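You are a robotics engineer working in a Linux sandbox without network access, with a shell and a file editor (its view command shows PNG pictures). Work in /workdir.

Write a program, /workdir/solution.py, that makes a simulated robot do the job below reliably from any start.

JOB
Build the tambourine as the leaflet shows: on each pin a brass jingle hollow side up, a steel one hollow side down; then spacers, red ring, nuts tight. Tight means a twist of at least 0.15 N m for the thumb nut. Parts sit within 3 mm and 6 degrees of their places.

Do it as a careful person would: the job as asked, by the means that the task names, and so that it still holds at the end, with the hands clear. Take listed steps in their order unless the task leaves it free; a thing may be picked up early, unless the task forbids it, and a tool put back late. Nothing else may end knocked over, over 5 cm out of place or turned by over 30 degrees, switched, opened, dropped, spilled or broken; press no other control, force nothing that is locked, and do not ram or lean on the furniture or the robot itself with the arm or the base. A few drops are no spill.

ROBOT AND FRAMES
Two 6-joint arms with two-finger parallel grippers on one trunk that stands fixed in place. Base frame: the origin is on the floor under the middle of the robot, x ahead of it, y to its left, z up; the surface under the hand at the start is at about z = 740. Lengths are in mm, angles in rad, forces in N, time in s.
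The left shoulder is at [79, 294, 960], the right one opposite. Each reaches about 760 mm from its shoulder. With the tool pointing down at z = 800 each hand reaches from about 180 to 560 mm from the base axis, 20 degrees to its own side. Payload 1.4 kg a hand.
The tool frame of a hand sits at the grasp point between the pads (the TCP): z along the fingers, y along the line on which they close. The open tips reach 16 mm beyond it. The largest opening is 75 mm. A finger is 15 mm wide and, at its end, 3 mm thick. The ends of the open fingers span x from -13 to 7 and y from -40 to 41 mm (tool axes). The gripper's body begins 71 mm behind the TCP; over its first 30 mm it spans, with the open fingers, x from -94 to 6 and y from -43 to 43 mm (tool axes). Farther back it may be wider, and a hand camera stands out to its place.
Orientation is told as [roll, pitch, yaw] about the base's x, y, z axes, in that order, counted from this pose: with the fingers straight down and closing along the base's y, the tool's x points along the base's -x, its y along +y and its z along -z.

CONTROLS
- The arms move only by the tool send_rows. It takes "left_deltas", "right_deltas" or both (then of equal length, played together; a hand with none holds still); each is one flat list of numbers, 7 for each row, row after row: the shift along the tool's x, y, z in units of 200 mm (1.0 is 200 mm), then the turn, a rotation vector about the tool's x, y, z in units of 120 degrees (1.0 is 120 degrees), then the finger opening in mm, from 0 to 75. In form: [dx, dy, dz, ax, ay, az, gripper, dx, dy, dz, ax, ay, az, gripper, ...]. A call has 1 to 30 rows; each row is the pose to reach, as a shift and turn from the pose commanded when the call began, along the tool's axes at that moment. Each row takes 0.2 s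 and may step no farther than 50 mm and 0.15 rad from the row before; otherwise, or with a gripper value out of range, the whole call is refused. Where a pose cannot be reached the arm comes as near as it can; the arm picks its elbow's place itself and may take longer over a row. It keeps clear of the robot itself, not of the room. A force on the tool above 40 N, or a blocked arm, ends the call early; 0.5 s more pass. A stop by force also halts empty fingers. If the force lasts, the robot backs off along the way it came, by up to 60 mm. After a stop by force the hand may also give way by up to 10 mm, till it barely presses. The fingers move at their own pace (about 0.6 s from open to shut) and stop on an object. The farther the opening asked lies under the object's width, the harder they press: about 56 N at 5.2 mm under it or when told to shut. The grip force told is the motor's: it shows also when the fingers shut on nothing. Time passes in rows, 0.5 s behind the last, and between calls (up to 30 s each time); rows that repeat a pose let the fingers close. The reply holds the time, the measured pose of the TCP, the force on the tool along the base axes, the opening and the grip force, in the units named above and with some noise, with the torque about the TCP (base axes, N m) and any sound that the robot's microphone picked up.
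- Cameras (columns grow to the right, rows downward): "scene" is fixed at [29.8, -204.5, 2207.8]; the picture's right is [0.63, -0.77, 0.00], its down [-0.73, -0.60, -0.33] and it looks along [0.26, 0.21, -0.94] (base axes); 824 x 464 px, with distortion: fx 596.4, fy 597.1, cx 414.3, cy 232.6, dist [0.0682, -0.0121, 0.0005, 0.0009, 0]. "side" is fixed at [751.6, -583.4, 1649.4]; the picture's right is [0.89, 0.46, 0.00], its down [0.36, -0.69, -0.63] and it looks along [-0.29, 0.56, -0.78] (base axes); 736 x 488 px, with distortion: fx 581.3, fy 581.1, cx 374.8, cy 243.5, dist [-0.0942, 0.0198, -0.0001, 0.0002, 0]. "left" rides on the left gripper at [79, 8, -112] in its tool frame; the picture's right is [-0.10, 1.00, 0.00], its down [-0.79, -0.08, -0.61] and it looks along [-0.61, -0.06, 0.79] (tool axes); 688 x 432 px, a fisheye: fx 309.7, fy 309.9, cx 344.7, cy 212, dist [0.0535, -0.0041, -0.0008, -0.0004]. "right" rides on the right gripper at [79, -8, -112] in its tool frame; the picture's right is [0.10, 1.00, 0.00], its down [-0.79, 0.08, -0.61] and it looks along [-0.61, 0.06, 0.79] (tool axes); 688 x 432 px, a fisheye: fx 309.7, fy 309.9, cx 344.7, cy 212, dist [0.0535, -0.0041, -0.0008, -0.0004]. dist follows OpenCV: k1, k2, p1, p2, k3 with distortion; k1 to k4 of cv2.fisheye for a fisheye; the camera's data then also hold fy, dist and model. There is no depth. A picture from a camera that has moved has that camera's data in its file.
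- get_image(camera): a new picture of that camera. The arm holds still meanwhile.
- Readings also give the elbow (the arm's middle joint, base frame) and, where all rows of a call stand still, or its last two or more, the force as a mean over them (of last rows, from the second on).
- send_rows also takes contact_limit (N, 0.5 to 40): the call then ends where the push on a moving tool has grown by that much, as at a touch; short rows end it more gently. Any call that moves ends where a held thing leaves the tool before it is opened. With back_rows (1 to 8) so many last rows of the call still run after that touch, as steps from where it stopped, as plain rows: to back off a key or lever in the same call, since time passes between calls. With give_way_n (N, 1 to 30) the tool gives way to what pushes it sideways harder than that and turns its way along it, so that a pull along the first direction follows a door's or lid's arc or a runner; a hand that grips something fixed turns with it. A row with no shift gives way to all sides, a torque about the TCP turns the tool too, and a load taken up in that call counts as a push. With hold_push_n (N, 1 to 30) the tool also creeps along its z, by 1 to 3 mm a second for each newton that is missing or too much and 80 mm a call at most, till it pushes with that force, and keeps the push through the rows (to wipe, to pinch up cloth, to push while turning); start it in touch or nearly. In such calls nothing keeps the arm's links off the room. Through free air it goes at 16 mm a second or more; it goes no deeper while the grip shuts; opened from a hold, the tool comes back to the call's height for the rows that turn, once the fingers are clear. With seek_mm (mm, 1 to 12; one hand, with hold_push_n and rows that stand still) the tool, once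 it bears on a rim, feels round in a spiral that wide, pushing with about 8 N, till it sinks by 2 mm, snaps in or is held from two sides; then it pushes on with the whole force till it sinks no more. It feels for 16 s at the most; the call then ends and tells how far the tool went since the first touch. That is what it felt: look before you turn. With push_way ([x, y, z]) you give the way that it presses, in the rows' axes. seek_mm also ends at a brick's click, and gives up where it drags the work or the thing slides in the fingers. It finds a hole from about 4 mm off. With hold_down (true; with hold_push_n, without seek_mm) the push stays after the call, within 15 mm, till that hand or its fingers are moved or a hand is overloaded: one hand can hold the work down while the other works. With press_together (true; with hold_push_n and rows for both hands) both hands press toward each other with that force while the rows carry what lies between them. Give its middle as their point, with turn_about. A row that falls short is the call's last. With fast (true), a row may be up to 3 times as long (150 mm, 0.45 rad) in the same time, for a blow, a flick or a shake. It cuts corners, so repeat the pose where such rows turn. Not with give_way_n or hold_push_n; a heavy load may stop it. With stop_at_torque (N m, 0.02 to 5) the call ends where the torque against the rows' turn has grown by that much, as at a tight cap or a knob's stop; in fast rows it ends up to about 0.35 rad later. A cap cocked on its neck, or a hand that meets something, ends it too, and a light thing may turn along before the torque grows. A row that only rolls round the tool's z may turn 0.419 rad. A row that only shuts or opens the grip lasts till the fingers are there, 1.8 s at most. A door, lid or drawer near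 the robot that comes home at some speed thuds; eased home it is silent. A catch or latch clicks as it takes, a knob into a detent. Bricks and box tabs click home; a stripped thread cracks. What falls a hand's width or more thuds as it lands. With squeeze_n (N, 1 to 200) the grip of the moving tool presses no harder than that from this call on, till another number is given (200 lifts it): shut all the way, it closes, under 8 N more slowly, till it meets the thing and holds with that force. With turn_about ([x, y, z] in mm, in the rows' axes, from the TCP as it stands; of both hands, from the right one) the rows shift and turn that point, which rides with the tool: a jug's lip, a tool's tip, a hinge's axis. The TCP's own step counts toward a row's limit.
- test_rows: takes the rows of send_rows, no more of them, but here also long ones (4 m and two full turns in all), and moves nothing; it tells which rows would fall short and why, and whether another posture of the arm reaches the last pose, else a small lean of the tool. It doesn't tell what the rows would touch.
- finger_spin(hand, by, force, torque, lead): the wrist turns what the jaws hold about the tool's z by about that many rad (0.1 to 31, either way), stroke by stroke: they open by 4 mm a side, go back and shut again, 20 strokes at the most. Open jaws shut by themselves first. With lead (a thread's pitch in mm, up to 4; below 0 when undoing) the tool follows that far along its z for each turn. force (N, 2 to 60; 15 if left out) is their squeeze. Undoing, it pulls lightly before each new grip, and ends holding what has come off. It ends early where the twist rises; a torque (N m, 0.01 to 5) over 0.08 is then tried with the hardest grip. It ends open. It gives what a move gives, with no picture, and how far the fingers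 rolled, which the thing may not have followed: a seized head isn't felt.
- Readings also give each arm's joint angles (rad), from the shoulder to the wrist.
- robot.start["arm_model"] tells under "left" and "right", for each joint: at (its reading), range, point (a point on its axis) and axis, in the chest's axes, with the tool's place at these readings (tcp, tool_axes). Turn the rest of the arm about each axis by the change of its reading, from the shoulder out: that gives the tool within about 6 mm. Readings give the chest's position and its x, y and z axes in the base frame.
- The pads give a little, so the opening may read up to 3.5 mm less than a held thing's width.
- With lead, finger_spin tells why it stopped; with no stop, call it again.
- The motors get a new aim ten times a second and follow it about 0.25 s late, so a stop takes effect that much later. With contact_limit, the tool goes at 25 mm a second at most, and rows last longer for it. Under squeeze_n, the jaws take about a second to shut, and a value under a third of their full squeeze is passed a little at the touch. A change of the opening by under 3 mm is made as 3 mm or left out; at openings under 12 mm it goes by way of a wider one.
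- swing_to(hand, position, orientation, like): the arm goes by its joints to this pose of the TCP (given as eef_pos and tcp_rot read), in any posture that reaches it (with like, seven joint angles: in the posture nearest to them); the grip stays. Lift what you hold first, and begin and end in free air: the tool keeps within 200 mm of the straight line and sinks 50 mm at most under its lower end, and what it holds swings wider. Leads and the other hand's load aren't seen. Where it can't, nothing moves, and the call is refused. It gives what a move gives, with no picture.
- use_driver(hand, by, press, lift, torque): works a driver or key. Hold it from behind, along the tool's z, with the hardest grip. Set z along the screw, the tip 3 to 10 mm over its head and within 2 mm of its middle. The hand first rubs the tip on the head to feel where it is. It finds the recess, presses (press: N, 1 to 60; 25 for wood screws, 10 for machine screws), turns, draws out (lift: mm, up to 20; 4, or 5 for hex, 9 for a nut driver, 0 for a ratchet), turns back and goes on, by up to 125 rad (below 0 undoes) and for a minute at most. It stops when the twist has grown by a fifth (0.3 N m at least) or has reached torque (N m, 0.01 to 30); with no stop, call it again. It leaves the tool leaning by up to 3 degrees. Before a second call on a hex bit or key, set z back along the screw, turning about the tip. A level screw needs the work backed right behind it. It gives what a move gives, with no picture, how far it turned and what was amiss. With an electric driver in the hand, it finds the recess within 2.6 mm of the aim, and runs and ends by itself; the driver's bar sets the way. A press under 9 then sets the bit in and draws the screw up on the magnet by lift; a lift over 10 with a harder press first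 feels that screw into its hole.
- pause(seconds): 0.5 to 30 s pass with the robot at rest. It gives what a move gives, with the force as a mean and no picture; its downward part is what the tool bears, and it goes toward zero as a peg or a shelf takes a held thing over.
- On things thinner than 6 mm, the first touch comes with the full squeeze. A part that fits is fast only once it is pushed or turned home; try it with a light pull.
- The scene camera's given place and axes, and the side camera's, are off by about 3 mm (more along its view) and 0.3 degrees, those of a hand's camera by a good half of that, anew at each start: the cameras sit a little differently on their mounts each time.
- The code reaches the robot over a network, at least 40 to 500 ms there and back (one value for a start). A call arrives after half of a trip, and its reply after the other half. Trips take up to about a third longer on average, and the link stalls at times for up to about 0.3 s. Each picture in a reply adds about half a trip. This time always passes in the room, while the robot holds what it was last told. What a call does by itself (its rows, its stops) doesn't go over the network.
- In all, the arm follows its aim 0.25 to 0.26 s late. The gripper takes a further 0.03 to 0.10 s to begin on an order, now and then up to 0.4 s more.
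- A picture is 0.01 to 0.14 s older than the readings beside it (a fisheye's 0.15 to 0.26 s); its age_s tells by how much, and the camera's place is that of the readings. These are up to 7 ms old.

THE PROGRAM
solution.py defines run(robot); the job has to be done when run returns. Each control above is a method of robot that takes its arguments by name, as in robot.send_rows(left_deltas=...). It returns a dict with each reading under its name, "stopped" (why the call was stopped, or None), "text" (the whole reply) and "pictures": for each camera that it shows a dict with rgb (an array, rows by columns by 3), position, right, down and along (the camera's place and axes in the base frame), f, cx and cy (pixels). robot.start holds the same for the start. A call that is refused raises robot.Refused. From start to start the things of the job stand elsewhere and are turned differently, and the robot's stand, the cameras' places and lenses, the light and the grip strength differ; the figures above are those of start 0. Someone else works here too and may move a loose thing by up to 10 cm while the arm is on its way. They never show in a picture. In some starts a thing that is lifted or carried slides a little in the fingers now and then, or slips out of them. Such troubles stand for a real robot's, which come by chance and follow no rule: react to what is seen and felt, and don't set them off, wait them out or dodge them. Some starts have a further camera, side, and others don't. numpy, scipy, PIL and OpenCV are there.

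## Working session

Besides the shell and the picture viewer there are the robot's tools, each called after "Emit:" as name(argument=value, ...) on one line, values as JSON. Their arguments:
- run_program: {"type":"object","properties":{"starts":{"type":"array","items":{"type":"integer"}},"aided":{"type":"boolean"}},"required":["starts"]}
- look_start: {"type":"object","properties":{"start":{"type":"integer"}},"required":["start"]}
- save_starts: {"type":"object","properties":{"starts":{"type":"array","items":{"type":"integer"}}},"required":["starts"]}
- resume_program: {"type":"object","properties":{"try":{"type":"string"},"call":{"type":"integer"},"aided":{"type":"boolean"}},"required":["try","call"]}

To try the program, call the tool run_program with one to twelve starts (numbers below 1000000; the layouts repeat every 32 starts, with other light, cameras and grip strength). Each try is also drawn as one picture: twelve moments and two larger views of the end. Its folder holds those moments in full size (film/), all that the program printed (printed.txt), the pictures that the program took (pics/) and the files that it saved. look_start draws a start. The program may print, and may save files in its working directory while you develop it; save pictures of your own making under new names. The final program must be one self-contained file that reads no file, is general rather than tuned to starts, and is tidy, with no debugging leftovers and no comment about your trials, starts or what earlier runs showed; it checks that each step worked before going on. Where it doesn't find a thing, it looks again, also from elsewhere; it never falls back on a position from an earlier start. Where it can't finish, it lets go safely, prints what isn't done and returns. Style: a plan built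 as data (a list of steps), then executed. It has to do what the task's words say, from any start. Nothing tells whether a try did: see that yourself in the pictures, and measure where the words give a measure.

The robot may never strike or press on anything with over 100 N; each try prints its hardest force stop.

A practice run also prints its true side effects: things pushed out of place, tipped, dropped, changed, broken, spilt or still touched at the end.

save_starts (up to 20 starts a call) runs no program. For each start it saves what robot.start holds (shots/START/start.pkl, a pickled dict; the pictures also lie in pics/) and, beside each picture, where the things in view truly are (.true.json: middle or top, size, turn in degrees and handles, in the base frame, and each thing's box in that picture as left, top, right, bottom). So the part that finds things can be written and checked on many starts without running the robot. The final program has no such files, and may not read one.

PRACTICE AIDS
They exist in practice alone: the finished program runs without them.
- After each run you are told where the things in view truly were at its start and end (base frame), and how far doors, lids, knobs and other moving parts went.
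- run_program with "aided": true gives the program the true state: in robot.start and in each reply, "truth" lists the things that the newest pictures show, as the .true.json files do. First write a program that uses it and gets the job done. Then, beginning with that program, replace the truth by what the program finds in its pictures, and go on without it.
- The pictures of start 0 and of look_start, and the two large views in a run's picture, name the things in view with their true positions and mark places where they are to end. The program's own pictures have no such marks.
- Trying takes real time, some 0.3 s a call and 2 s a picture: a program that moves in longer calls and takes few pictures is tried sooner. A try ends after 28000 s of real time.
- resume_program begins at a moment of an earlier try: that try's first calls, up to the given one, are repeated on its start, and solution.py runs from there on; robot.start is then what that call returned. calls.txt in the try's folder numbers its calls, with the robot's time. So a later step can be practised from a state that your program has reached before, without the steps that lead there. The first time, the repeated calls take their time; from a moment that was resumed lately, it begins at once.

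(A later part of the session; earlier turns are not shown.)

```bash
cd /workdir && cat src/30_fit.py
```

```text
# ------------------------------------------------------------------------ fitting outlines to edges

class Pose:
    """Place and axes of a part (origin on its axis, z along it), and how well a picture bears it out."""

    def __init__(self, t, R=np.eye(3), share=0.0, count=0, weight=None):
        self.t, self.R = np.array(t, float), R
        self.share, self.count, self.weight = share, count, weight

    def place(self, points):
        return points @ self.R.T + self.t

    def post(self, index, z):
        """Point at height z on one of the nine posts or holes of a ring."""
        return self.place(BOLT_CIRCLE * ray(index * POST_STEP) + z * UP)

    @property
    def yaw(self):
        return bearing(self.R[:, 0])


def wall_outline(eye, radius, low, high, bevel, facing=1, count=120):
    """Outline of a round wall with rounded edges, seen from the eye: points, tangents, outward directions, weights.

    Where the wall itself is in view its foot bounds it. A wall that mirrors the mat shows no foot
    (low is None): there the top edge serves, for the rough fit alone.
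    """
    out = ray(np.arange(count) * 2 * np.pi / count)
    along = np.cross(UP, out)
    outward = facing * np.cross(along, eye - radius * out - high * UP)
    outward /= norm(outward, axis=1)[:, None]
    top = outward[:, 2] > 0
    heights = np.where(top, high - bevel, high - bevel if low is None else low + bevel)
    points = (radius - facing * bevel) * out + heights[:, None] * UP + bevel * outward
    return points, along, outward, np.where(top, 1.0, 0.0 if low is None else 0.3)


def join(*outlines):
    return tuple(np.concatenate(column) for column in zip(*outlines))


def ring_outline(low=None, top=BLACK_HEIGHT, hidden=()):
    """Outline of a ring, less what lies behind the level discs (middle, radius) in `hidden`."""
    def outline(eye):
        edges = join(wall_outline(eye, RING_OUT, low, top, RING_BEVEL, 1, 240),
                     wall_outline(eye, RING_IN, low, top, RING_BEVEL, -1, 190))
        points, shown = edges[0], np.ones(len(edges[0]), bool)
        for middle, radius in hidden:
            passing = points + (eye - points) * ((middle[2] - points[:, 2]) / (eye[2] - points[:, 2]))[:, None]
            shown &= norm(passing - middle, axis=1) > radius
        return tuple(column[shown] for column in edges)

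    return outline


def black_edge(inside, outside, inside_matness, outside_matness):
    return (outside_matness > 0.55) & (inside_matness < 0.7 * outside_matness) & (inside_matness > -0.6)


def red_edge(inside, outside, inside_matness, outside_matness):
    return (inside_matness < -1.2) & (outside_matness > 0.4 * inside_matness)


def find_edges(view, points, along, outward, reach, test):
    """Search across the outline, reach pixels each way, for the edge that passes the colour test."""
    start = view.pixels(points)
    tangent = view.pixels(points + 0.5 * along) - start
    tangent /= norm(tangent, axis=1)[:, None] + 1e-9
    normal = tangent[:, ::-1] * [1, -1]
    normal *= np.sign((normal * (view.pixels(points + 0.5 * outward) - start)).sum(1))[:, None]
    offsets = np.arange(-reach - 3, reach + 3.01, 0.5)
    line = start[:, None] + normal[:, None] * offsets[:, None]
    colour = sum(sample(view.image, line + k * tangent[:, None]) for k in (-1, 0, 1)) / 3
    matness, free = sample(view.matness, line), sample(view.free, line) > 0.99
    x = np.arange(-5, 6) / 2
    slope = (x * np.exp(-x * x / 1.5)).astype(np.float32)
    change = cv2.filter2D(colour, -1, slope[None] / slope[slope > 0].sum())
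    if test is steel_edge:  # steel mirrors light and dark, so only the change of hue tells its edge
        change = 2 * (change - change.mean(2, keepdims=True))
    strength = norm(change, axis=2)
    inside, outside = np.s_[:, 1:-11], np.s_[:, 11:-1]
    middle, before, after = strength[:, 6:-6], strength[:, 5:-7], strength[:, 7:-5]
    seen = free[inside] & free[outside]
    good = seen & (middle >= before) & (middle >= after) & (middle > 8) & test(
        colour[inside], colour[outside], matness[inside], matness[outside])
    score = good * middle / (1 + (offsets[6:-6] / (reach + 1)) ** 2)
    best = np.arange(len(start)), score.argmax(1)
    shift = offsets[6:-6][best[1]] + 0.25 * (before[best] - after[best]) / np.minimum(
        before[best] - 2 * middle[best] + after[best], -1e-6)
    return start + normal * shift[:, None], normal, good[best], seen[:, seen.shape[1] // 2]


def adjust(view, points, pixels, normals, weights, pose, prior, spread, scale):
    """Move the pose so that its points lie on the measured edges, held to the prior by its spread."""
    R, t = pose.R, pose.t
    for _ in range(5):
        arms = points @ R.T
        here = view.pixels(arms + t)
        misses = ((here - pixels) * normals).sum(1)
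        rates = np.stack([((view.pixels(arms + t + 0.1 * e) - here) * normals).sum(1) / 0.1
                          for e in np.eye(3)], 1)
        rates = np.hstack([np.cross(arms, rates), rates])
        w = weights / (1 + (misses / scale) ** 2) / (2 * scale) ** 2
        weight = rates.T @ (rates * w[:, None])
        away = np.r_[turn_of(R @ prior.R.T), t - prior.t]
        step = -np.linalg.solve(weight + np.diag(spread ** -2.0), rates.T @ (w * misses) + away / spread ** 2)
        R, t = turn(step[:3]) @ R, t + step[3:]
    return Pose(t, R, weight=weight), misses


def fit(view, outline, test, prior, spread, reaches, start=None, extra=None):
    """Fit a part's outline to the picture with narrowing searches. spread: three in rad, three in mm."""
    pose, spread = start or prior, np.array(spread, float)
    for reach in reaches:
        points, along, outward, weights = outline((view.p - pose.t) @ pose.R)
        pixels, normals, found, seen = find_edges(
            view, pose.place(points), along @ pose.R.T, outward @ pose.R.T, reach, test)
        if found.sum() < 6:
            return Pose(prior.t, prior.R)
        marks = points[found], pixels[found], normals[found], np.maximum(weights[found], 0.3 * (reach > 5))
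        if extra and reach < 3:
            marks = join(marks, *extra(view, pose))
        pose, misses = adjust(view, *marks, pose, prior, spread, max(0.35, reach / 5))
    close = np.abs(misses[:found.sum()]) < 1.0
    pose.count = int((close & (weights[found] > 0)).sum())
    pose.share = (weights[found] * close).sum() / max(weights[seen | found].sum(), 1)
    return pose


def post_profile(view, pose, index, reach, bare=14.0):
    """How well a post of the pin ring shows at sideways offsets (mm) from its expected place."""
    radius, heights = (STUD_RADIUS, np.linspace(37, 45, 9)) if index in STUDS else (
        PIN_RADIUS, np.arange(bare, 31.1))
    axis = np.array([pose.post(index, z) for z in heights])
    side = np.cross(pose.R[:, 2], axis[0] - view.p)
    side /= norm(side)
    offsets = np.arange(-reach - 5, reach + 5.01, 0.125)
    line = view.pixels(axis[:, None] + side * offsets[:, None])
    rows = sample(view.free, line).min(1) > 0.99
    if rows.sum() < 7 or norm(line[0, 0] - line[-1, 0]) < 0.3 * np.ptp(heights):
        return None
    x = np.arange(-8, 9) / 8
    slope = (x * np.exp(-x * x / 0.18)).astype(np.float32)
    edges = np.sqrt(norm(cv2.filter2D(sample(view.image, line[rows]), -1, slope[None]), axis=2)).mean(0)
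    n = round(8 * radius)
    score = np.roll(edges, n) + np.roll(edges, -n) - 0.7 * (np.roll(edges, n + 8) + np.roll(edges, -n - 8))
    return offsets[40:-40], score[40:-40], heights[rows].mean(), side


def post_marks(view, pose, posts=range(9), bare=14.0):
    """The posts' sideways places in the picture, as marks for the fit."""
    marks = []
    for index in posts:
        profile = post_profile(view, pose, index, 1.8, bare)
        if profile and 0 < profile[1].argmax() < len(profile[0]) - 1 and profile[1].max() > 4:
            offsets, score, z, side = profile
            point = pose.post(index, z) + side * offsets[score.argmax()]
            pixel = view.pixels(point)
            upward = view.pixels(point + pose.R[:, 2]) - pixel
            marks.append(([BOLT_CIRCLE * ray(index * POST_STEP) + z * UP], [pixel],
                          [upward[::-1] * [1, -1] / norm(upward)], [4.0]))
    return marks


def turn_to_posts(view, pose, posts=range(9), bare=14.0):
    """The pose turned about its axis till its posts lie on those in the picture, and how well they show."""
    best, fine = (0.0, 0.0), np.radians(np.arange(-5, 5.01, 0.2))
    for coarse in np.radians(np.arange(-60, 60, 10)):
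        trial, total = Pose(pose.t, pose.R @ turn(coarse * UP)), 0 * fine
        for index in posts:
            profile = post_profile(view, trial, index, 8, bare)
            if profile:
                offsets, score, _, side = profile
                shifts = BOLT_CIRCLE * fine * (trial.R @ ray(index * POST_STEP + np.pi / 2) @ side)
                total += np.interp(shifts, offsets, score) * (1.5 if index in STUDS else 1)
        best = max(best, (total.max(), coarse + fine[total.argmax()]))
    return Pose(pose.t, pose.R @ turn(best[1] * UP)), best[0]


def hole_patch(view, pose, index, top):
    """How dark the red ring's face is round one of its holes, and the points of that patch."""
    grid = np.arange(-6.5, 6.6, 0.5)
    local = np.stack(np.broadcast_arrays(grid[:, None], grid[None], 0), -1)
    points = pose.post(index, top) + local @ pose.R.T
    pixels, r = view.pixels(points), norm(local, axis=2)
    if sample(view.free, pixels).min() < 0.99:
        return None
    colour = sample(view.image, pixels)
    red = colour[..., 0] - colour[..., 1]
    face = np.median(red[r > 5.5])
    return (np.clip(1 - red / face, 0, 1) * (r < 6.5), points) if face > 15 else None


def hole_marks(view, pose, holes=range(9), top=RED_HEIGHT):
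    """The middles of the red ring's holes in the picture, as marks for the fit."""
    marks = []
    for index in holes:
        patch = hole_patch(view, pose, index, top)
        weights = np.clip(patch[0] - 0.35, 0, 0.3) if patch else np.zeros(1)
        if weights.sum() > 8:
            pixel = view.pixels((patch[1] * weights[..., None]).sum((0, 1)) / weights.sum())
            marks.append(([BOLT_CIRCLE * ray(index * POST_STEP) + top * UP] * 2, [pixel] * 2, np.eye(2), [4.0] * 2))
    return marks


def turn_to_holes(view, pose):
    """The red ring's pose turned till its holes lie on those in the picture, and how surely the wide ones do."""
    angles = np.arange(720) * np.pi / 360
    pixels = view.pixels(pose.place(np.array([r * ray(angles) + RED_HEIGHT * UP for r in (85, 86, 87, 88, 89)])))
    colour = sample(view.image, pixels).mean(0)
    red = colour[:, 0] - colour[:, 1]
    face = np.median([np.roll(red, shift) for shift in range(-14, 15, 2)], axis=0)
    dark = (1 - red / np.maximum(face, 10)) * (sample(view.free, pixels).min(0) > 0.99) * (face > 15)
    folded = dark.reshape(9, 80).sum(0)
    phase = sum(np.roll(folded, shift) for shift in range(-3, 4)).argmax() * np.pi / 360
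    pose = Pose(pose.t, pose.R @ turn(phase * UP))
    patches = {index: hole_patch(view, pose, index, RED_HEIGHT) for index in range(9)}
    areas = {index: (patch[0] > 0.5).sum() / 4 for index, patch in patches.items() if patch}
    means = [np.mean([area for index, area in areas.items() if index % 3 == k] or [0]) for k in range(3)]
    say("holes", np.round(list(areas.values())), list(areas))  # DEV
    return (Pose(pose.t, pose.R @ turn(np.argmax(means) * POST_STEP * UP)),
            max(means) / max(np.median(means), 1) if min(means) > 5 else 0.0)


def bead_outline(eye):
    """Where a steel jingle's rounded rim stops showing as steel: on the near side it mirrors the ground."""
    out = ray(np.arange(120) * np.pi / 60)
    points, along = (PARTS["steel jingle"].radius - 1) * out, np.cross(UP, out)
    sight = (eye - points) / norm(eye - points, axis=1)[:, None]
    outward = np.cross(along, sight)
    outward /= norm(outward, axis=1)[:, None]
    return points + outward * (0.8 - 0.45 * (out * sight).sum(1))[:, None], along, outward, np.ones(len(out))


def part_outline(kind):
    """Outline of a small round part: the edges of its wall, and the wall's flanks where it is tall."""
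    radius, half = PARTS[kind][:2]
    radius, half, bevel = (radius, half, 0.0) if "jingle" in kind else (radius - 0.1, half - 0.1, 1.1)

    def outline(eye):
        points, along, outward, _ = wall_outline(eye, radius, -half, half, bevel, 1, int(40 + 3.5 * radius))
        edges = points, along, outward, np.ones(len(points))
        if "jingle" in kind or norm(eye[:2]) < 3 * radius:
            return edges
        out = np.repeat(ray(bearing(eye) + np.arccos(radius / norm(eye[:2])) * np.array([1, -1])), 6, axis=0)
        heights = np.tile(np.linspace(-0.7, 0.7, 6), 2)[:, None] * half
        return join(edges, (radius * out + heights * UP, 0 * out + UP, out, np.ones(12)))

    return bead_outline if kind == "steel jingle" else outline


def eye_marks(view, pose, height, radius, reach=2.0):
    """The middle of a small part's hole in the picture, as a mark for the fit."""
    step, size = 0.25, np.ceil(radius + 1.4)
    grid = np.arange(-reach - size, reach + size + 1e-6, step)
    points = pose.place(np.stack(np.broadcast_arrays(grid[:, None], grid[None], height), -1))
    pixels = view.pixels(points)
    colour, r = np.log(sample(view.image, pixels) + 20), radii(size, step)
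    inner, outer = (r < radius - 0.3), (r > radius + 0.3) & (r < size)
    kernel = (inner / inner.sum() - outer / outer.sum()).astype(np.float32)
    n = round(size / step)
    score = norm(cv2.filter2D(colour, -1, kernel), axis=2)[n:-n, n:-n]
    weights = np.clip(score - 0.8 * score.max(), 0, None)
    if score.max() < 0.15 or weights[1:-1, 1:-1].sum() < 0.97 * weights.sum():
        return []
    pixel = view.pixels((points[n:-n, n:-n] * weights[..., None]).sum((0, 1)) / weights.sum())
    return [([height * UP] * 2, [pixel] * 2, np.eye(2), [10.0] * 2)]


def yellowness(colour):
    return np.log((colour[..., 1] + 6) / (colour[..., 2] + 6))


def brass_edge(inside, outside, inside_matness, outside_matness):
    return (yellowness(inside) > 0.3) & (yellowness(inside) > yellowness(outside) + 0.12) & (inside_matness < 0.5)


def steel_edge(inside, outside, inside_matness, outside_matness):
    plain = (yellowness(inside) < 0.45) & (inside_matness > -0.6) & (inside_matness < 0.8)
    return plain & (np.ptp(outside, axis=-1) > np.ptp(inside, axis=-1) + 6)


def spacer_edge(inside, outside, inside_matness, outside_matness):
    return ((inside[..., 0] > 1.1 * outside[..., 0]) | (outside_matness < 0.3)
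            | (outside_matness > inside_matness + 0.25)) & (np.abs(inside_matness) < 1.0)


def nut_edge(inside, outside, inside_matness, outside_matness):
    return inside.max(-1) < 0.65 * outside.max(-1)


EDGES = {"brass jingle": brass_edge, "steel jingle": steel_edge, "spacer": spacer_edge, "nut": nut_edge}
```

```bash
cd /workdir && cat src/40_arm.py
```

```text
# -------------------------------------------------------------------------------------------- arms

SHOULDER, WRIST, FINE = np.array([0, 1, 0, 0, 0, 0]), np.array([0, 0, 0, 0, 1, 1]), [1, 4, 5]


class Arm:
    """One arm. Poses are true ones: the joints' readings are put right by what the camera has shown."""

    FRICTION = np.array([0.009, 0.022, 0.013, 0.012, 0.013, 0.011])
    FLEX = np.array([0, 0.9, 1.8, 10.5, 8, 0]) / 1000
    ZERO_SPREAD = np.array([0.008, 0.008, 0.008, 0.07, 0.07, 0.07])
    RUN_UP = np.array([0.020, 0.050, 0.040, 0.040, 0.030, 0.030])

    def __init__(self, robot, side):
        start = robot.start
        self.robot, self.side = robot, side
        self.chain = Chain(start["arm_model"][side], np.array(start["chest position"]))
        self.shoulder = self.chain.points[0]
        self.zero, self.flex, self.offset = -self.FLEX * self.chain.load(self.chain.rest), self.FLEX, np.zeros(3)
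        self.take(start)
        self.aim, self.grip, self.adrift = self.q.copy(), 75.0, True
        view, (p, R) = View(start["pictures"][side]), self.chain.pose(self.q)
        self.told_mount = self.mount = R.T @ (view.p - p), R.T @ view.R
        self.lags, self.sightings, self.held = [], [], None
        self.lens = view
        view.p, view.R = self.mount
        for body in gripper_bodies(45):
            view.cover(view.free, body, 5)

    def take(self, reply):
        """Note a reply's readings. The tool's place is read more finely than the joints, and refines them."""
        q = np.array(reply[self.side + "_joint angles"])[Chain.USED]
        p, _, rates = self.chain.jacobian(q)
        rates = rates[:3]
        self.q = q + rates.T @ np.linalg.solve(rates @ rates.T + 1e3 * np.eye(3), reply[self.side + "_eef_pos"] - p)
        self.opening = reply[self.side + "_opening"]
        self.force = np.array(reply[self.side + "_force"])
        CLOCK[0] = reply["clock"]  # DEV
        return reply

    def true(self, q):
        """The joints' true angles at these readings: their zeros are off, and they bend under the arm's weight."""
        return q + self.zero + self.flex * self.chain.load(q)

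    def pose(self, q=None):
        p, R = self.chain.pose(self.true(self.q if q is None else q))
        return p + self.offset, R

    def skeleton(self, q):
        """The tool's true position and axes, and the joints' true places."""
        p, R, joints, _ = self.chain.frames(self.true(q))
        return p + self.offset, R, joints + self.offset

    def rates(self, q, local=np.zeros(3)):
        """How far a point of the tool moves for each radian of each joint."""
        return self.chain.jacobian(self.true(q), local)[2][:3]

    def point(self, local, q=None):
        p, R = self.pose(q)
        return p + local @ R.T

    def facing(self, heading):
        """An easy posture with the arm pointing this way and the fingers down."""
        more = wrap(heading - bearing(self.chain.points[3] - self.shoulder)) * self.chain.axes[0, 2]
        return np.array([self.chain.rest[0] + more, 0.4, 1.65, 1.09, np.pi / 2, 0])

    def joints_for(self, p, R, near=None, margin=0.03):
        """Readings at which the tool truly has this pose, or None if it is out of reach."""
        near = self.facing(bearing(p - self.shoulder)) if near is None else near
        true, miss = self.chain.solve(p - self.offset, R, self.true(near), -0.2)
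        q = 2 * true - self.true(true)
        q += true - self.true(q)
        inside = (q > self.chain.range[:, 0] + margin).all() and (q < self.chain.range[:, 1] - margin).all()
        return q if miss < 0.5 and inside else None

    def at_ease(self, p, R, margin):
        """Readings for a pose from which the hand can also go straight up and a little outward, or None."""
        q = self.joints_for(p, R, margin=margin)
        beyond = p + 25 * UP + 22 * ray(bearing(p - self.shoulder))
        return q if q is not None and self.joints_for(beyond, R, q) is not None else None

    def lag(self, q, way):
        """How far each joint stays behind its aim after turning this way; with no way, its sag."""
        sides = []
        for sign in (1, -1):
            total, weight = 0.03 * sign * self.FRICTION, np.full(6, 0.03)
            for age, (where, ways, lag) in enumerate(self.lags[::-1]):
                share = (ways == sign) * 0.95 ** age * (np.exp(-norm(where[1:5] - q[1:5]) / 0.12) + 0.02)
                total, weight = total + share * lag, weight + share
            sides.append(total / weight)
        return np.where(way > 0, sides[0], np.where(way < 0, sides[1], (sides[0] + sides[1]) / 2))

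    def play(self, aims, grip=None, **options):
        """Send joint aims as rows. Steps too long for one row are split."""
        self.grip = self.grip if grip is None else float(np.clip(grip, 0, 75))
        low, high = self.chain.range.T
        rows, last = [], self.aim
        for aim in np.clip(aims, low + 0.003, high - 0.003):
            (p0, R0), (p1, R1) = self.chain.pose(last), self.chain.pose(aim)
            parts = int(max(norm(p1 - p0) / 46, norm(turn_of(R0.T @ R1)) / 0.143)) + 1
            rows += [last + (aim - last) * k / parts for k in range(1, parts + 1)]
            last = aim
        while rows:
            count = len(rows) if len(rows) <= 30 else min(30, len(rows) - 16)
            (p0, R0), deltas = self.chain.pose(self.aim), []
            for aim in rows[:count]:
                p, R = self.chain.pose(aim)
                deltas += [*(R0.T @ (p - p0) / 200), *(turn_of(R0.T @ R) / np.radians(120)), self.grip]
            reply = self.take(self.robot.send_rows(**{self.side + "_deltas": [float(d) for d in deltas]}, **options))
            self.aim, rows = aim, rows[count:]
            if reply["stopped"] or "out of reach" in reply["text"] or "hold_push_n" in options:
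                self.aim, self.adrift = self.q.copy(), True
                say("ADRIFT", self.side, reply["stopped"], repr(reply["text"][-300:]))  # DEV
                if "left the tool" in (reply["stopped"] or ""):
                    self.held = None
                if reply["stopped"] and not {"contact_limit", "stop_at_torque"} & set(options):
                    raise Trouble(f"the {self.side} hand stopped: {reply['stopped']}")
                break
        return reply

    def anchor(self):
        """In free air, make the commanded pose known again after a call that left it unknown."""
        if self.adrift:
            self.aim = self.q.copy()
            p, R = self.chain.pose(self.aim)
            self.take(self.robot.swing_to(
                hand=self.side, position=p.tolist(), like=np.insert(self.aim, 2, 0).tolist(),
                orientation=Rotation.from_matrix(R @ FINGERS_DOWN).as_euler("xyz").tolist()))
            self.adrift = False

    def follow(self, path, grip=None, settle=4, **options):
        """Run along joint waypoints, leading each joint by its friction; then ease the leads off."""
        path = np.array([self.q, *path])
        steps, goal = np.diff(path, axis=0), path[-1]
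        forth, back, sag = (self.lag(goal, np.full(6, way)) for way in (1, -1, 0))
        way, aims = np.zeros(6), []
        for index, step in enumerate(steps):
            ahead = path[min(index + 3, len(steps))] - path[index]
            way = np.where((np.abs(ahead) > 0.002) & (ahead * step > 0), np.sign(step), way)
            aims.append(path[index + 1] + np.where(way > 0, forth, np.where(way < 0, back, sag)))
        self.way, self.lead = way, aims[-1]
        return self.play(aims + ([aims[-1]] * settle + [goal + sag] if settle else []), grip, **options)

    def line(self, p, R, step, start=None):
        """Joint waypoints along the straight line to a pose."""
        q = self.q if start is None else start
        p0, R0 = self.pose(q)
        swing = turn_of(R0.T @ R)
        count = int(max(norm(p - p0) / step, norm(swing) / 0.12)) + 1
        path = []
        for k in range(1, count + 1):
            q = self.joints_for(p0 + (p - p0) * k / count, R0 @ turn(swing * k / count), q, 0)
            if q is None:
                raise Trouble(f"the {self.side} hand cannot reach {np.round(p)}")
            path.append(q)
        return path

    def upward(self, q, by, step=35.0):
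        """Joint waypoints straight up; where the arm is at its stretch, the shoulder alone lifts the hand."""
        count, path = int(by / step) + 1, []
        for _ in range(count):
            p, R = self.pose(q)
            straight = self.joints_for(p + by / count * UP, R, q)
            if straight is None or norm(straight - q) > 0.4:
                straight = q + SHOULDER * by / count / self.rates(q)[2, 1]
            q = straight
            path.append(q)
        return path

    def move(self, p, R, step=35.0, **options):
        """Go straight to a pose."""
        return self.follow(self.line(p, R, step), **options)

    def rise(self, by, step=35.0, **options):
        return self.follow(self.upward(self.q, by, step), **{"settle": 0, **options})

    def route(self, goal):
        """Joint waypoints that rise clear of the parts, cross over and come down on the goal."""
        if self.adrift:
            if self.pose()[0][2] < CROSSING - 30:
                self.rise(CROSSING - 20 - self.pose()[0][2])
            self.anchor()
        (p0, R0), (p1, R1) = self.pose(), self.pose(goal)
        if gap(p0, p1) < 30 and norm(turn_of(R0.T @ R1)) < 0.3 and p0[2] > p1[2] - 10:
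            return [self.q + (goal - self.q) * k / 2 for k in (1, 2)]
        up = self.upward(self.q, CROSSING - p0[2], 40) if p0[2] < CROSSING - 10 else [self.q]
        down = self.upward(goal, CROSSING - p1[2], 30)[::-1] if p1[2] < CROSSING - 10 else []
        start, end = up[-1], (down + [goal])[0]
        count = int(max(norm(p1 - p0) / 40, np.abs(end - start).max() / 0.125)) + 1
        return up + [start + (end - start) * k / count for k in range(1, count)] + down + [goal]

    def reach(self, p, R):
        goal = self.joints_for(p, R)
        if goal is None:
            raise Trouble(f"the {self.side} hand cannot reach {np.round(p)}")
        return goal

    def travel(self, p, R, **options):
        """Go to a pose over the top of everything."""
        return self.follow(self.route(self.reach(p, R)), **options)

    def approach(self, p, R, drop=25.0, learn=True, **options):
        """Come down on a pose slowly, every joint after a run-up of its own, so that its lag is known."""
        goal = self.reach(p, R)
        rates = self.rates(goal)
        back = self.upward(goal, drop)[-1] - goal
        signs = np.where(np.abs(back) > self.RUN_UP / 2, np.sign(back), 0)
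        ways = [np.where(signs, signs, way) for way in itertools.product((1, -1), repeat=6)]
        back = min((way * np.maximum(np.abs(back), self.RUN_UP) for way in ways),
                   key=lambda back: norm(rates @ back - drop * UP))
        reply = self.follow(self.route(goal + back) + [goal + back * k / 7 for k in range(7, -1, -1)], **options)
        if learn and not self.adrift:
            self.lags = self.lags[-40:] + [(goal, self.way, self.lead - self.q)]
        say("  approach", self.side, (self.q - goal) * 1000, self.pose()[0] - p)  # DEV
        return reply

    def swing_onto(self, local, target, joints=FINE):
        """Joint angles that bring points of the tool nearest to their targets by these joints alone."""
        q, points = self.q.copy(), np.atleast_2d(local)
        weight = np.tile([1, 1, 0.3], len(points))
        for _ in range(4):
            rates = np.vstack([self.rates(q, point)[:, joints] for point in points])
            q[joints] += np.linalg.lstsq(rates * weight[:, None], (target - self.point(local, q)).ravel() * weight,
                                         rcond=None)[0]
        return q

    def shift(self, change, rows=1, hold=4, relax=True):
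        """Turn some joints by so much and leave the others at rest in the middle of their friction."""
        rest = self.q + self.lag(self.q, 0 * change)
        rest = np.clip(self.aim, rest - 0.4 * self.FRICTION, rest + 0.4 * self.FRICTION)
        led = np.where(change, self.q + self.lag(self.q, np.sign(change)), rest)
        aims = [led + change * k / rows for k in range(1, rows + 1)] + [led + change] * hold
        return self.play(aims + [np.where(change, self.q + change + self.lag(self.q, 0 * change), rest)] * relax)

    def line_up(self, local, target):
        """Turn the wrist till the shoulder's arc leads points of the tool through their targets."""
        for slack in (0.3, 0.45, 0.6, 0.8):
            change = (self.swing_onto(local, target) - self.q) * WRIST
            rates = np.array([self.rates(self.q, point) for point in np.atleast_2d(local)])
            misses = rates @ change
            if norm(misses - rates[..., 1] * misses[:, 2].mean() / rates[:, 2, 1].mean(), axis=1).max() < slack:
                break
            change *= np.abs(change) * norm(rates, axis=1).max(0) > 0.2
            before = self.q  # DEV
            self.shift(change)
            say("      nudge", change[4:] * 1000, (self.q - before) * 1000)  # DEV

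    def dip(self, local, height, relax=False):
        """Bring a point of the tool to this height by the shoulder alone; what stops it is pressed lightly."""
        by = height - self.point(local)[2]
        return self.shift(SHOULDER * by / self.rates(self.q, local)[2, 1], int(abs(by) / 6) + 1, 2, relax)

    def set_grip(self, opening, rows=5, **options):
        return self.play([self.aim] * rows, opening, **options)

    def look(self):
        """A picture from the hand, with the camera's true place and the gripper blanked out."""
        reply = self.robot.get_image(camera=self.side)
        view = View(reply["pictures"][self.side])
        view.truth, view.told = reply.get("truth"), (view.p, view.R)  # DEV
        view.q = self.q
        view.tool = p, R = self.pose()
        view.p, view.R = p + R @ self.mount[0], R @ self.mount[1]
        for body in gripper_bodies(self.opening):
            view.cover(view.free, body @ R.T + p, 5)
        return view

    def would_see(self, points, p, R):
        """Which of the points the camera shows past the gripper with the tool at this pose."""
        return sample(self.lens.free, self.lens.pixels((points - p) @ R)[None])[0] > 0.5

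    def crowding(self, q, opening, obstacles):
        """How deep (mm) the hand would come into the room's bounds or into upright cylinders (x, y, radius, top)."""
        p, R, joints = self.skeleton(q)
        half, wide = opening / 2, max(opening / 2 + 25, 45)
        side = [(7, half, 17), (-5, half + 3, 17), (7, half + 7, 0), (-20, half + 7, 0), (7, half + 14, -25),
                (-41, half + 14, -25), (8, wide, -63), (-94, wide, -63), (93, 22, -103)]
        body = np.vstack([side, np.multiply(side, [1, -1, 1])]) @ R.T + p
        x, y, z = np.vstack([body, joints[3] + [45, 45, 0], joints[4] + [35, 35, 0], joints[4] - [35, 0, 0]]).T
        depth = [TABLE + 5 - z[[8, 17]], (200 - x) * (z > 800) * (np.abs(y) < 430),
                 0.2 * (y - 600), 0.2 * (x - 725 - 0.5 * (z - TABLE))]
        for ox, oy, radius, top in obstacles:
            depth.append(np.minimum(radius + 7 - np.hypot(x - ox, y - oy), top + 5 - z))
        return sum(max(0.0, part.max()) for part in depth)

    def calibrate(self, landmarks):
        """Fit the arm's zeros, bending and place and the camera's mount to the sightings of flat-lying rings.

        landmarks maps a name to (Pose, spread of its place in mm). However far the wrist's zeros are off, the
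        fingertips are read about right in an easy posture. Gives the refined poses and each sighting's misfit.
        """
        names = [name for name in landmarks if any(name == sighting[0] for sighting in self.sightings)]
        slack = np.diag([0.0015, 0.0015, 0.004, 0.8, 0.8, 0.4]) ** 2
        whiten = [np.linalg.cholesky(np.linalg.inv(np.linalg.inv(pose.weight + 1e-4 * np.eye(6)) + slack)).T
                  for _, _, pose in self.sightings]
        easy = self.facing(-0.2 * np.sign(self.shoulder[1]))
        easy_load, *loads = (self.chain.load(q) for q in [easy] + [view.q for _, view, _ in self.sightings])
        spread = np.r_[self.ZERO_SPREAD, 0.35 * self.FLEX, [1.6] * 3, [0.003] * 3, 5, 5, 4,
                       np.ravel([[landmarks[name][1]] * 2 + [0.1] for name in names])]

        def unpack(x):
            v = x * spread
            flex = self.FLEX + v[6:12]
            zero = v[:6] - 0.5 * flex * easy_load
            offset = v[18:21] + self.chain.pose(easy)[0] - self.chain.pose(easy + zero + flex * easy_load)[0]
            mount = self.told_mount[0] + v[12:15], turn(v[15:18]) @ self.told_mount[1]
            places = {n: Pose(landmarks[n][0].t + [*m[:2], 0], turn(m[2] * UP) @ landmarks[n][0].R)
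                      for n, m in zip(names, v[21:].reshape(-1, 3))}
            return zero, flex, offset, mount, places

        def misses(x):
            zero, flex, offset, mount, places = unpack(x)
            out = []
            for (name, view, pose), white, load in zip(self.sightings, whiten, loads):
                p, R = self.chain.pose(view.q + zero + flex * load)
                into = view.R @ (R @ mount[1]).T
                t = view.p + into @ (places[name].t - p - offset - R @ mount[0])
                out.append(white @ np.r_[turn_of(into @ places[name].R @ pose.R.T), t - pose.t])
            return np.reshape(out, (-1, 6))

        x, weights = np.zeros(len(spread)), 1.0
        for _ in range(2):
            x = least_squares(lambda x: np.r_[x, (weights * misses(x)).ravel()], x, max_nfev=6).x
            weights = (1 + (misses(x) / 2.5) ** 2) ** -0.5
        self.zero, self.flex, self.offset, self.mount, places = unpack(x)
        return places, norm(misses(x), axis=1)
```

```bash
cd /workdir && cat src/50_bench.py src/70_rings.py
```

```text
# ------------------------------------------------------------------ knowing where everything lies

MIDDLE = np.array([500.0, 50.0, TABLE])
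SURE = {"pin ring": 0.45, "red ring": 0.4, "brass jingle": 0.4, "steel jingle": 0.55, "spacer": 0.55, "nut": 0.62}
ROUGH = [0.06, 0.06, 0.06, 20, 20, 20]
FLAT = [0.003, 0.003, 0.03, 5, 5, 0.7]


def level(pose):
    """The pose of a ring laid flat on the table."""
    return Pose(at_height(pose.t, TABLE), turn(pose.yaw * UP))


def turned_like(pose, yaw, period):
    """The pose turned about its axis by whole periods to come nearest to this yaw."""
    pose.R = pose.R @ turn((yaw + wrap(pose.yaw - yaw, period) - pose.yaw) * UP)
    return pose


class Bench:
    """The two arms and what their cameras and the fixed ones know of the work top."""

    def __init__(self, robot):
        self.robot = robot
        self.left, self.right = Arm(robot, "left"), Arm(robot, "right")
        self.cameras = [name for name in ("scene", "side") if name in robot.start["pictures"]]
        self.loose = {kind: [] for kind in LOOKS}
        self.views, self.landmarks = [], {}
        self.ring, self.capped = None, False
        self.fitted = [[] for _ in range(9)]

    def park(self, arm):
        side = np.sign(arm.shoulder[1])
        place = np.array([210, 420 * side, 960])
        if norm(arm.pose()[0] - place) > 40:
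            arm.travel(place, attitude(0.5 * side, 0), settle=0)

    def note(self, view, centre=MIDDLE, reach=750.0, kinds=LOOKS):
        """Add the loose things that a picture shows to those known."""
        for kind in kinds:
            for place, _ in spot(view, kind, centre, reach, SURE[kind]):
                built_in = self.ring and "ring" not in kind and abs(gap(place, self.ring.t) - BOLT_CIRCLE) < 18
                if not built_in:
                    self.forget(kind, place)
                    self.loose[kind].append(place)
        self.views = self.views[-7:] + [view]

    def forget(self, kind, place):
        apart = 150 if "ring" in kind else 30
        self.loose[kind] = [known for known in self.loose[kind] if gap(known, place) > apart]

    def overview(self):
        """Look over the whole top with the fixed cameras, the arms out of their way."""
        for arm in (self.left, self.right):
            self.park(arm)
        self.loose, self.views = {kind: [] for kind in LOOKS}, []
        for camera in self.cameras[::-1]:
            reply = self.robot.get_image(camera=camera)
            view = View(reply["pictures"][camera])
            for arm in (self.left, self.right):
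                p, R, joints = arm.skeleton(arm.q)
                hand = p - 90 * R[:, 2]
                for a, b, size in ((*joints[1:3], 45), (*joints[2:4], 45), (joints[3], hand, 70),
                                   (hand, p, 55), (hand, p + R @ arm.mount[0], 30)):
                    corners = size * np.array(list(itertools.product((1, -1), repeat=3)))
                    view.cover(view.free, np.vstack([a + corners, b + corners]), 1)
            self.note(view)
        say("overview", {k: np.round(v)[:, :2].tolist() for k, v in self.loose.items() if v})  # DEV

    def look_down(self, arm, place, height=930.0):
        """A picture of a place from high up, from as near as the hand can come."""
        way = place - arm.shoulder
        for radius in np.arange(min(norm(way[:2]) + 10, 560), 150, -30):
            for lean in (0, 0.2, 0.4):
                p, R = at_height(arm.shoulder + radius * ray(bearing(way)), height), attitude(bearing(way), lean)
                q = arm.joints_for(p, R, margin=0.08)
                if q is not None and arm.crowding(q, 75, []) < 3:
                    arm.travel(p, R)
                    return arm.look()
        raise Trouble(f"the {arm.side} hand cannot look at {np.round(place)}")

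    def sweep(self, arm, enough):
        """Search the arm's side of the top with its own camera till enough is found."""
        side = np.sign(arm.shoulder[1])
        for x, y in ((300, 300), (330, 80), (310, 520), (520, 450), (560, 250), (500, 50)):
            if enough():
                return
            place = np.array([x, y * side, TABLE])
            self.note(self.look_down(arm, place), place, 260.0)

    def find(self, arm, kind):
        """The nearest loose thing of a kind; if none is known it is looked for."""
        if not self.loose[kind]:
            self.overview()
            self.sweep(arm, lambda: self.loose[kind])
        if not self.loose[kind]:
            raise Trouble(f"no loose {kind} is to be seen")
        return min(self.loose[kind], key=lambda place: gap(place, arm.shoulder))

    def obstacles(self, around, skip=None):
        """Upright cylinders (x, y, radius, top) for what stands near a place, but for the thing at `skip`."""
        found = []
        for kind, places in self.loose.items():
            for place in places:
                if kind in PARTS:
                    found.append((*place[:2], PARTS[kind].radius, TABLE + PARTS[kind].stored + PARTS[kind].half))
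                elif skip is None or gap(place, skip) > 30:
                    found += [(*point[:2], 12, TABLE + BLACK_HEIGHT)
                              for point in place + BOLT_CIRCLE * ray(np.arange(24) * np.pi / 12)]
        if self.ring and (skip is None or gap(self.ring.t, skip) > 30):
            found += [(*self.ring.post(index, 0)[:2], 5, TABLE + (STUD_TOP if index in STUDS else PIN_TOP))
                      for index in range(9)]
        return [one for one in found if gap(one, around) < 200 and (skip is None or gap(one, skip) > 12)]

    def room(self, ignore=()):
        """Grid points of the top and the width of bare mat round each; the discs in `ignore` count as bare."""
        bare = 0
        for view in self.views:
            mat, free, points = plan_view(view, view.colours["mat"], np.array([400, 200]), TABLE + 4, 400, 4.0)
            steep = norm(points - view.p, axis=2) < 1.8 * (view.p[2] - TABLE)
            bare = bare | ((mat * free > 0.4) & steep)
        bare = cv2.medianBlur(bare.astype(np.uint8), 3)
        for x, y, radius, _ in self.obstacles(np.array([350, 150])) + self.obstacles(np.array([350, 400])):
            bare[np.hypot(points[..., 0] - x, points[..., 1] - y) < radius] = 0
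        for place, radius in ignore:
            bare[norm(points[..., :2] - place[:2], axis=2) < radius] = 1
        return points, 4 * cv2.distanceTransform(bare, cv2.DIST_L2, 5)

    def ring_model(self):
        """Outline, colour test and marks by which the tambourine shows at this stage."""
        bare = 23.0 if any(self.fitted[index] for index in PINS) else 14.0
        posts = [index for index in (STUDS if self.capped else range(9)) if "nut" not in self.fitted[index]]
        hidden = [(BOLT_CIRCLE * ray(index * POST_STEP) + (PARTS[kind].seat + PARTS[kind].half) * UP,
                   PARTS[kind].radius + 3) for index in range(9) for kind in self.fitted[index]]
        if self.capped:
            top = RED_SEAT + RED_HEIGHT
            return (ring_outline(RED_SEAT, top, [disc for disc in hidden if disc[0][2] > top]), red_edge,
                    lambda view, pose: post_marks(view, pose, posts) + hole_marks(view, pose, PINS, top))
        return ring_outline(hidden=hidden), black_edge, lambda view, pose: post_marks(view, pose, posts, bare)

    def see_ring(self, view):
        """The tambourine's pose in a hand's picture, if it is about where it was."""
        outline, test, marks = self.ring_model()
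        pose = fit(view, outline, test, self.ring, FLAT, (9, 5, 3, 2, 2), extra=marks)
        found = len(marks(view, pose))
        say("    ring", round(pose.share, 2), pose.count, found, pose.t - self.ring.t, turn_of(pose.R @ self.ring.R.T) * 57.3)  # DEV
        if pose.share < 0.55 or pose.count < 20 or found < 1:
            return None
        self.ring = level(pose)
        return pose

    def sight(self, view, kind, near, spread):
        """A ring's pose in a hand's picture, wherever it lies near a place, and how sure its turn is."""
        built = kind == "pin ring"
        outline, test, marks = self.ring_model() if built else (ring_outline(0.0, RED_HEIGHT), red_edge, hole_marks)
        for place, _ in spot(view, "red ring" if built and self.capped else kind, near, 140.0, 0.12)[:2]:
            pose = fit(view, ring_outline() if built and not self.capped else outline, test, Pose(place), spread,
                       (22, 14, 8, 4, 3))
            if built:
                pose, sure = turn_to_posts(view, pose, STUDS if self.capped else range(9),
                                           23.0 if any(self.fitted) else 14.0)
                pose, sure = turned_like(pose, self.ring.yaw if self.ring else 0, 3 * POST_STEP), sure / 14
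            else:
                pose, sure = turn_to_holes(view, pose)
                sure /= 1.25
            pose = fit(view, outline, test, pose, spread, (3, 2, 2), extra=marks)
            say("  sight", kind, round(pose.share, 2), pose.count, round(sure, 1), pose.t, turn_of(pose.R)[:2] * 57.3, round(np.degrees(pose.yaw), 1))  # DEV
            if pose.share > 0.55 and pose.count > 45:
                return pose, sure
        return None, 0.0

    def viewpoints(self, arm, centre):
        """Varied poses from which the hand's camera sees much of a ring."""
        rim = centre + BOLT_CIRCLE * ray(np.arange(18) * np.pi / 9)
        facing, poses = bearing(centre - arm.shoulder), []
        for turned, lean, height in ((0, 0, 880), (1.1, 0, 825), (-1.1, 0, 825), (0, 0.55, 830), (0.6, 0.3, 860),
                                     (-0.6, 0.3, 860), (0, 0, 820)):
            options = []
            for back, more in itertools.product(range(-60, 300, 30), (0, 0.2, 0.4)):
                R = attitude(facing + turned, lean + more)
                p = at_height(centre - back * ray(facing) + 30 * ray(facing + turned), height)
                q = arm.joints_for(p, R, margin=0.12)
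                if q is not None and arm.crowding(q, 75, []) < 3:
                    options.append((arm.would_see(rim, p, R).sum() - gap(p, centre) / 40 - 5 * more, back, more, p, R))
            if options and max(options)[0] > 4:
                poses.append(max(options)[3:])
        return poses

    def study(self, arm, kind, count, spread):
        """Look at a ring from several sides, which gives both its pose and the arm's true geometry."""
        place = self.ring.t if kind == "pin ring" and self.ring else self.find(arm, kind)
        name, pose, votes = len(self.landmarks), None, []
        for p, R in self.viewpoints(arm, place):
            if arm.joints_for(p, R) is None:
                continue
            arm.approach(p, R, grip=75)
            view = arm.look()
            seen, sure = self.sight(view, kind, place, ROUGH)
            if seen is None or sure < 0.6:
                continue
            self.landmarks.setdefault(name, (Pose(place, level(seen).R), spread))
            votes.append((seen.yaw, sure))
            arm.sightings.append((name, view, turned_like(seen, self.landmarks[name][0].yaw, POST_STEP)))
            places, misfits = arm.calibrate(self.landmarks)
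            pose = places[name]
            say("   misfits", misfits, pose.t - place)  # DEV
            if misfits.max() > 16 or gap(pose.t, place) > 10 + 3 * spread:
                del arm.sightings[-len(votes):]
                arm.calibrate(self.landmarks)
                votes = []
                break
            if len(votes) == count:
                break
        if len(votes) < 2:
            self.loose[kind] = []
            raise Trouble(f"the {kind} is not where it was seen")
        pose = max((Pose(pose.t, pose.R @ turn(k * POST_STEP * UP)) for k in (0, 1, -1)), key=lambda trial: sum(
            sure for yaw, sure in votes if abs(wrap(yaw - trial.yaw, 3 * POST_STEP)) < POST_STEP / 2))
        say("studied", arm.side, kind, pose.t, np.degrees(pose.yaw), arm.zero * 1000, arm.offset)  # DEV
        return pose


# ------------------------------------------------------------------------------ handling the two rings

HOME = np.array([345.0, 20.0, TABLE])  # where both hands reach every post of the ring
BETWEEN_POSTS = (np.arange(9) + 0.5) * POST_STEP
HOLES = BOLT_CIRCLE * ray(np.array(STUDS) * POST_STEP)


def hand_for(held, pose):
    """The tool's pose at which what it holds has this pose."""
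    R = pose.R @ held.R.T
    return pose.t - R @ held.t, R


class Ringwork(Handwork):
    """Moving the rings, and putting the red one on."""

    def ring_grips(self, pose):
        """Ways of holding a ring by its wall (its pose in the left hand), the easiest first."""
        arm, around, options = self.left, self.obstacles(pose.t, pose.t), []
        for angle, side in itertools.product(BETWEEN_POSTS, (1, -1)):
            for lean in LEANS[::2]:
                R = attitude(pose.yaw + angle + side * np.pi / 2, lean)
                p = pose.place(BOLT_CIRCLE * ray(angle) + (2 + tip_drop(R)) * UP) - R @ PAD
                q = arm.at_ease(p, R, 0.12)
                if q is not None:
                    options.append((arm.crowding(q, 46, around) + 8 * lean + 0.5 * abs(q[5]), within((p, R), pose)))
                    break
        return [grip for cost, grip in sorted(options, key=lambda option: option[0]) if cost < 20]

    def lift_ring(self, kind, pose, grip):
        """Take a ring by its wall and lift it."""
        arm = self.left
        outline, test, marks = self.ring_model() if kind == "pin ring" else (ring_outline(0.0, RED_HEIGHT), red_edge, hole_marks)
        p, R = hand_for(grip, pose)
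        arm.follow(arm.route(arm.upward(arm.reach(p, R), 45)[-1]), grip=75)
        seen = fit(arm.look(), outline, test, pose, [0.005, 0.005, 0.03, 6, 6, 2], (12, 6, 3, 2, 2), extra=marks)
        say("  lift", kind, round(seen.share, 2), seen.count, seen.t - pose.t, "lean", round(lean_of(R), 2))  # DEV
        if seen.share < 0.55 or seen.count < 30:
            raise Trouble(f"the {kind} is not where it was")
        pose = Pose(seen.t, level(seen).R)
        p, R = hand_for(grip, pose)
        for _ in range(3):
            arm.approach(p + UP, R, grip=48)
            if np.abs(arm.pose()[0] - p - UP).max() < 2:
                break
        held = within(arm.pose(), pose)
        arm.set_grip(0, squeeze_n=200)
        say("  closed", arm.opening)  # DEV
        if abs(arm.opening - RING_OUT + RING_IN + 1) > 3:
            self.let_go(arm, 30)
            raise Trouble(f"the fingers missed the {kind}")
        arm.held = kind, held
        self.forget(kind, pose.t)
        arm.rise(18, 6)

    def clear_place(self, pose, dislike):
        """The least disliked place to which a ring can be moved; small parts that lie there are put aside."""
        small = [(kind, place) for kind in ("spacer", "nut") for place in self.loose[kind]]
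        points, room = self.room([(pose.t, 125)] + [(place, 30) for _, place in small])
        cost = dislike(points) + 10 * np.clip(122 - room, 0, None)
        for _, place in small:
            cost += 25 * (norm(points[..., :2] - place[:2], axis=2) < 135)
        home = at_height(points[np.unravel_index(cost.argmin(), cost.shape)], TABLE)
        say("home", home, cost.min())  # DEV
        for kind, place in small:
            if gap(place, home) < 135:
                self.fetch(self.left, kind, place)
                self.put_down(self.left, self.free_place(place, [home, pose.t, self.ring.t]))
        return home

    def carry_ring(self, kind, pose, home):
        """Move a ring to a bare place, one stud or wide hole pointing ahead if it can be; gives its new pose."""
        arm = self.left
        for grip in self.ring_grips(pose):
            options = []
            for twist in np.arange(-3, 3.1, 0.15):
                goal = Pose(home, turn(twist * UP) @ pose.R)
                q = arm.at_ease(*hand_for(grip, goal), 0.2)
                if q is not None:
                    askew = abs(wrap(goal.yaw - 0.2, 3 * POST_STEP))
                    options.append((arm.crowding(q, 40, self.obstacles(home, pose.t)) + abs(twist) + 6 * askew,
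                                    twist, goal))
            if options and min(options)[0] < 9:
                break
        else:
            raise Trouble(f"the {kind} is out of reach")
        self.lift_ring(kind, pose, grip)
        grip = arm.held[1]
        p, R = hand_for(grip, min(options)[2])
        arm.approach(p + 6 * UP, R, learn=False)
        arm.dip(np.zeros(3), p[2] - 3)
        pose = level(carried(arm.pose(), grip))
        self.let_go(arm, 22)
        return pose

    def learn_ring(self):
        self.overview()
        self.ring = self.study(self.left, "pin ring", 4, 6.0)
        self.loose["pin ring"] = []

    def bring_ring_home(self):
        """Move the pin ring to where both hands reach its posts."""
        self.note(self.look_down(self.left, HOME + [0, 90, 0]), HOME, 300.0, ["spacer", "nut"])
        home = self.clear_place(self.ring, lambda points: norm((points - HOME)[..., :2] * [1.0, 0.8], axis=2)
                                + 10 * np.clip(HOME[0] - 5 - points[..., 0], 0, None))
        self.ring = self.carry_ring("pin ring", self.ring, home)

    def learn_arm(self, side):
        arm = self.left if side == "left" else self.right
        self.park(self.other(arm))
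        self.ring = self.study(arm, "pin ring", 7, 4.0 if side == "left" else 1.5)

    def capping_turn(self, grip):
        """With the red ring held so: (cost, number of posts by which to turn it onto the studs), or None."""
        arm, options = self.left, []
        rim = self.ring.t + BOLT_CIRCLE * ray(np.arange(18) * np.pi / 9) + RED_SEAT * UP
        for posts in STUDS:
            p, R = hand_for(grip, Pose(self.ring.t + STUD_TOP * UP, self.ring.R @ turn(posts * POST_STEP * UP)))
            q = arm.at_ease(p, R, 0.2)
            if q is not None:
                options.append((arm.crowding(q, 40, []) - arm.would_see(rim, p, R).sum(), posts))
        return min(options) if options and min(options)[0] < 0 else None

    def take_red_ring(self):
        """Pick up the red ring with the hand upright; if it lies too far off for that, bring it nearer first."""
        arm = self.left
        self.park(self.right)
        for _ in range(2):
            pose = self.study(arm, "red ring", 3, 6.0)
            grips = [(self.capping_turn(grip), grip) for grip in self.ring_grips(pose) if lean_of(grip.R) < 0.3]
            grips = [(how[0] + 10 * lean_of(grip.R), grip) for how, grip in grips if how]
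            if grips:
                return self.lift_ring("red ring", pose, min(grips, key=lambda option: option[0])[1])
            self.overview()
            home = self.clear_place(pose, lambda points: (
                0.3 * norm(points - pose.t, axis=2) + 3 * np.clip(330 - points[..., 0], 0, None)
                + 3 * np.clip(norm((points - arm.shoulder)[..., :2], axis=2) - 430, 0, None)
                + 10 * np.clip(235 - norm(points - self.ring.t, axis=2), 0, None)))
            self.loose["red ring"] = [self.carry_ring("red ring", pose, home).t]
        raise Trouble("the red ring cannot be taken upright")

    def measure_rings(self):
        """From one picture: the red ring's pose in the hand, and the studs' tips in the order of its wide holes."""
        arm = self.left
        view = arm.look()
        red = fit(view, ring_outline(0.0, RED_HEIGHT), red_edge, carried(view.tool, arm.held[1]), [0.05, 0.05, 0.05, 4, 4, 4],
                  (16, 9, 5, 3, 2, 2), extra=hole_marks)
        say("    red", round(red.share, 2), red.count, len(hole_marks(view, red)), within(view.tool, red).t - arm.held[1].t, turn_of(within(view.tool, red).R @ arm.held[1].R.T) * 57.3, "tilt", red.R[:2, 2] * 57.3)  # DEV
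        if red.share < 0.6 or red.count < 50:
            raise Trouble("the red ring does not show in the hand")
        arm.held = "red ring", within(view.tool, red)
        for angle in np.arange(24) * np.pi / 12:
            view.cover(view.free, red.place(np.array([
                r * ray(angle + more) + z * UP for r in (RING_IN, RING_OUT + 1) for more in (0, np.pi / 12)
                for z in (0, RED_HEIGHT)])), 2)
        ring = self.see_ring(view)
        a, b = truth_of(view, "top ring", red.t), truth_of(view, "pin ring", red.t)  # DEV
        record(arm=arm.side, kind="red ring", call=CALLS[0], p=view.p, R=view.R, tool=view.tool, opening=arm.opening, seen=red, ring=ring, fitted=[list(f) for f in self.fitted], a=a, b=b, capped=False)  # DEV
        if ring is None:
            raise Trouble("the tambourine is not where it was")
        if a and b:  # DEV
            say("    TRUTH red", red.place(5 * UP) - ring.place(23.5 * UP) - (np.array(a["centre"]) - b["centre"]), round(np.degrees(wrap(red.yaw - ring.yaw - np.radians(a["yaw"] - b["yaw"]), 3 * POST_STEP)), 1), a["tilt"])  # DEV
        return ring.R @ turn(np.round(wrap(red.yaw - ring.yaw) / (3 * POST_STEP)) * 3 * POST_STEP * UP), ring.t

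    def cap(self):
        """Put the red ring on, its wide holes over the studs."""
        arm = self.left
        if not arm.held:
            self.take_red_ring()
        how = self.capping_turn(arm.held[1])
        if how is None:
            raise Trouble("the red ring cannot be held over the studs")
        below = Pose(self.ring.t, self.ring.R @ turn(how[1] * POST_STEP * UP))
        for attempt in range(14):
            touch = arm.reach(*hand_for(arm.held[1], Pose(below.place(STUD_TOP * UP), below.R)))
            lift = (16 if attempt else 30) / arm.rates(touch, arm.held[1].t)[2, 1]
            arm.approach(*arm.pose(touch + SHOULDER * lift), drop=15)
            below = Pose(*self.measure_rings()[::-1])
            holes, tips = arm.held[1].place(HOLES), below.place(HOLES + STUD_TOP * UP)
            q = arm.swing_onto(holes, tips)
            misses = arm.point(holes, q) - tips
            say("   hover", (q - arm.q)[FINE] * 1000, misses.ravel())  # DEV
            if norm(misses[:, :2], axis=1).max() > 0.55 + 0.04 * attempt or np.abs(misses[:, 2]).max() > 2:
                continue
            arm.line_up(holes, tips)
            say("   lined", (arm.point(holes, arm.swing_onto(holes, tips, [1])) - tips).ravel())  # DEV
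            arm.dip(arm.held[1].t, tips[:, 2].mean() - 9)
            below = Pose(*self.measure_rings()[::-1])
            misses = arm.point(arm.held[1].place(HOLES)) - below.place(HOLES + STUD_TOP * UP)
            say("   dipped", misses.ravel(), arm.force)  # DEV
            if misses[:, 2].max() < -2.5 and norm(misses[:, :2], axis=1).max() < 2:
                break
            arm.dip(arm.held[1].t, tips[:, 2].mean() + 14, relax=True)
        else:
            raise Trouble("the red ring does not go onto the studs")
        arm.move(*hand_for(arm.held[1], Pose(below.place((RED_SEAT - 2) * UP), below.R)), 3)
        below = Pose(*self.measure_rings()[::-1])  # DEV
        say("   lowered", (arm.point(arm.held[1].place(HOLES)) - below.place(HOLES)).ravel(), arm.force)  # DEV
        self.let_go(arm, 20)
        self.capped = True


class Job(Ringwork):
    pass
```

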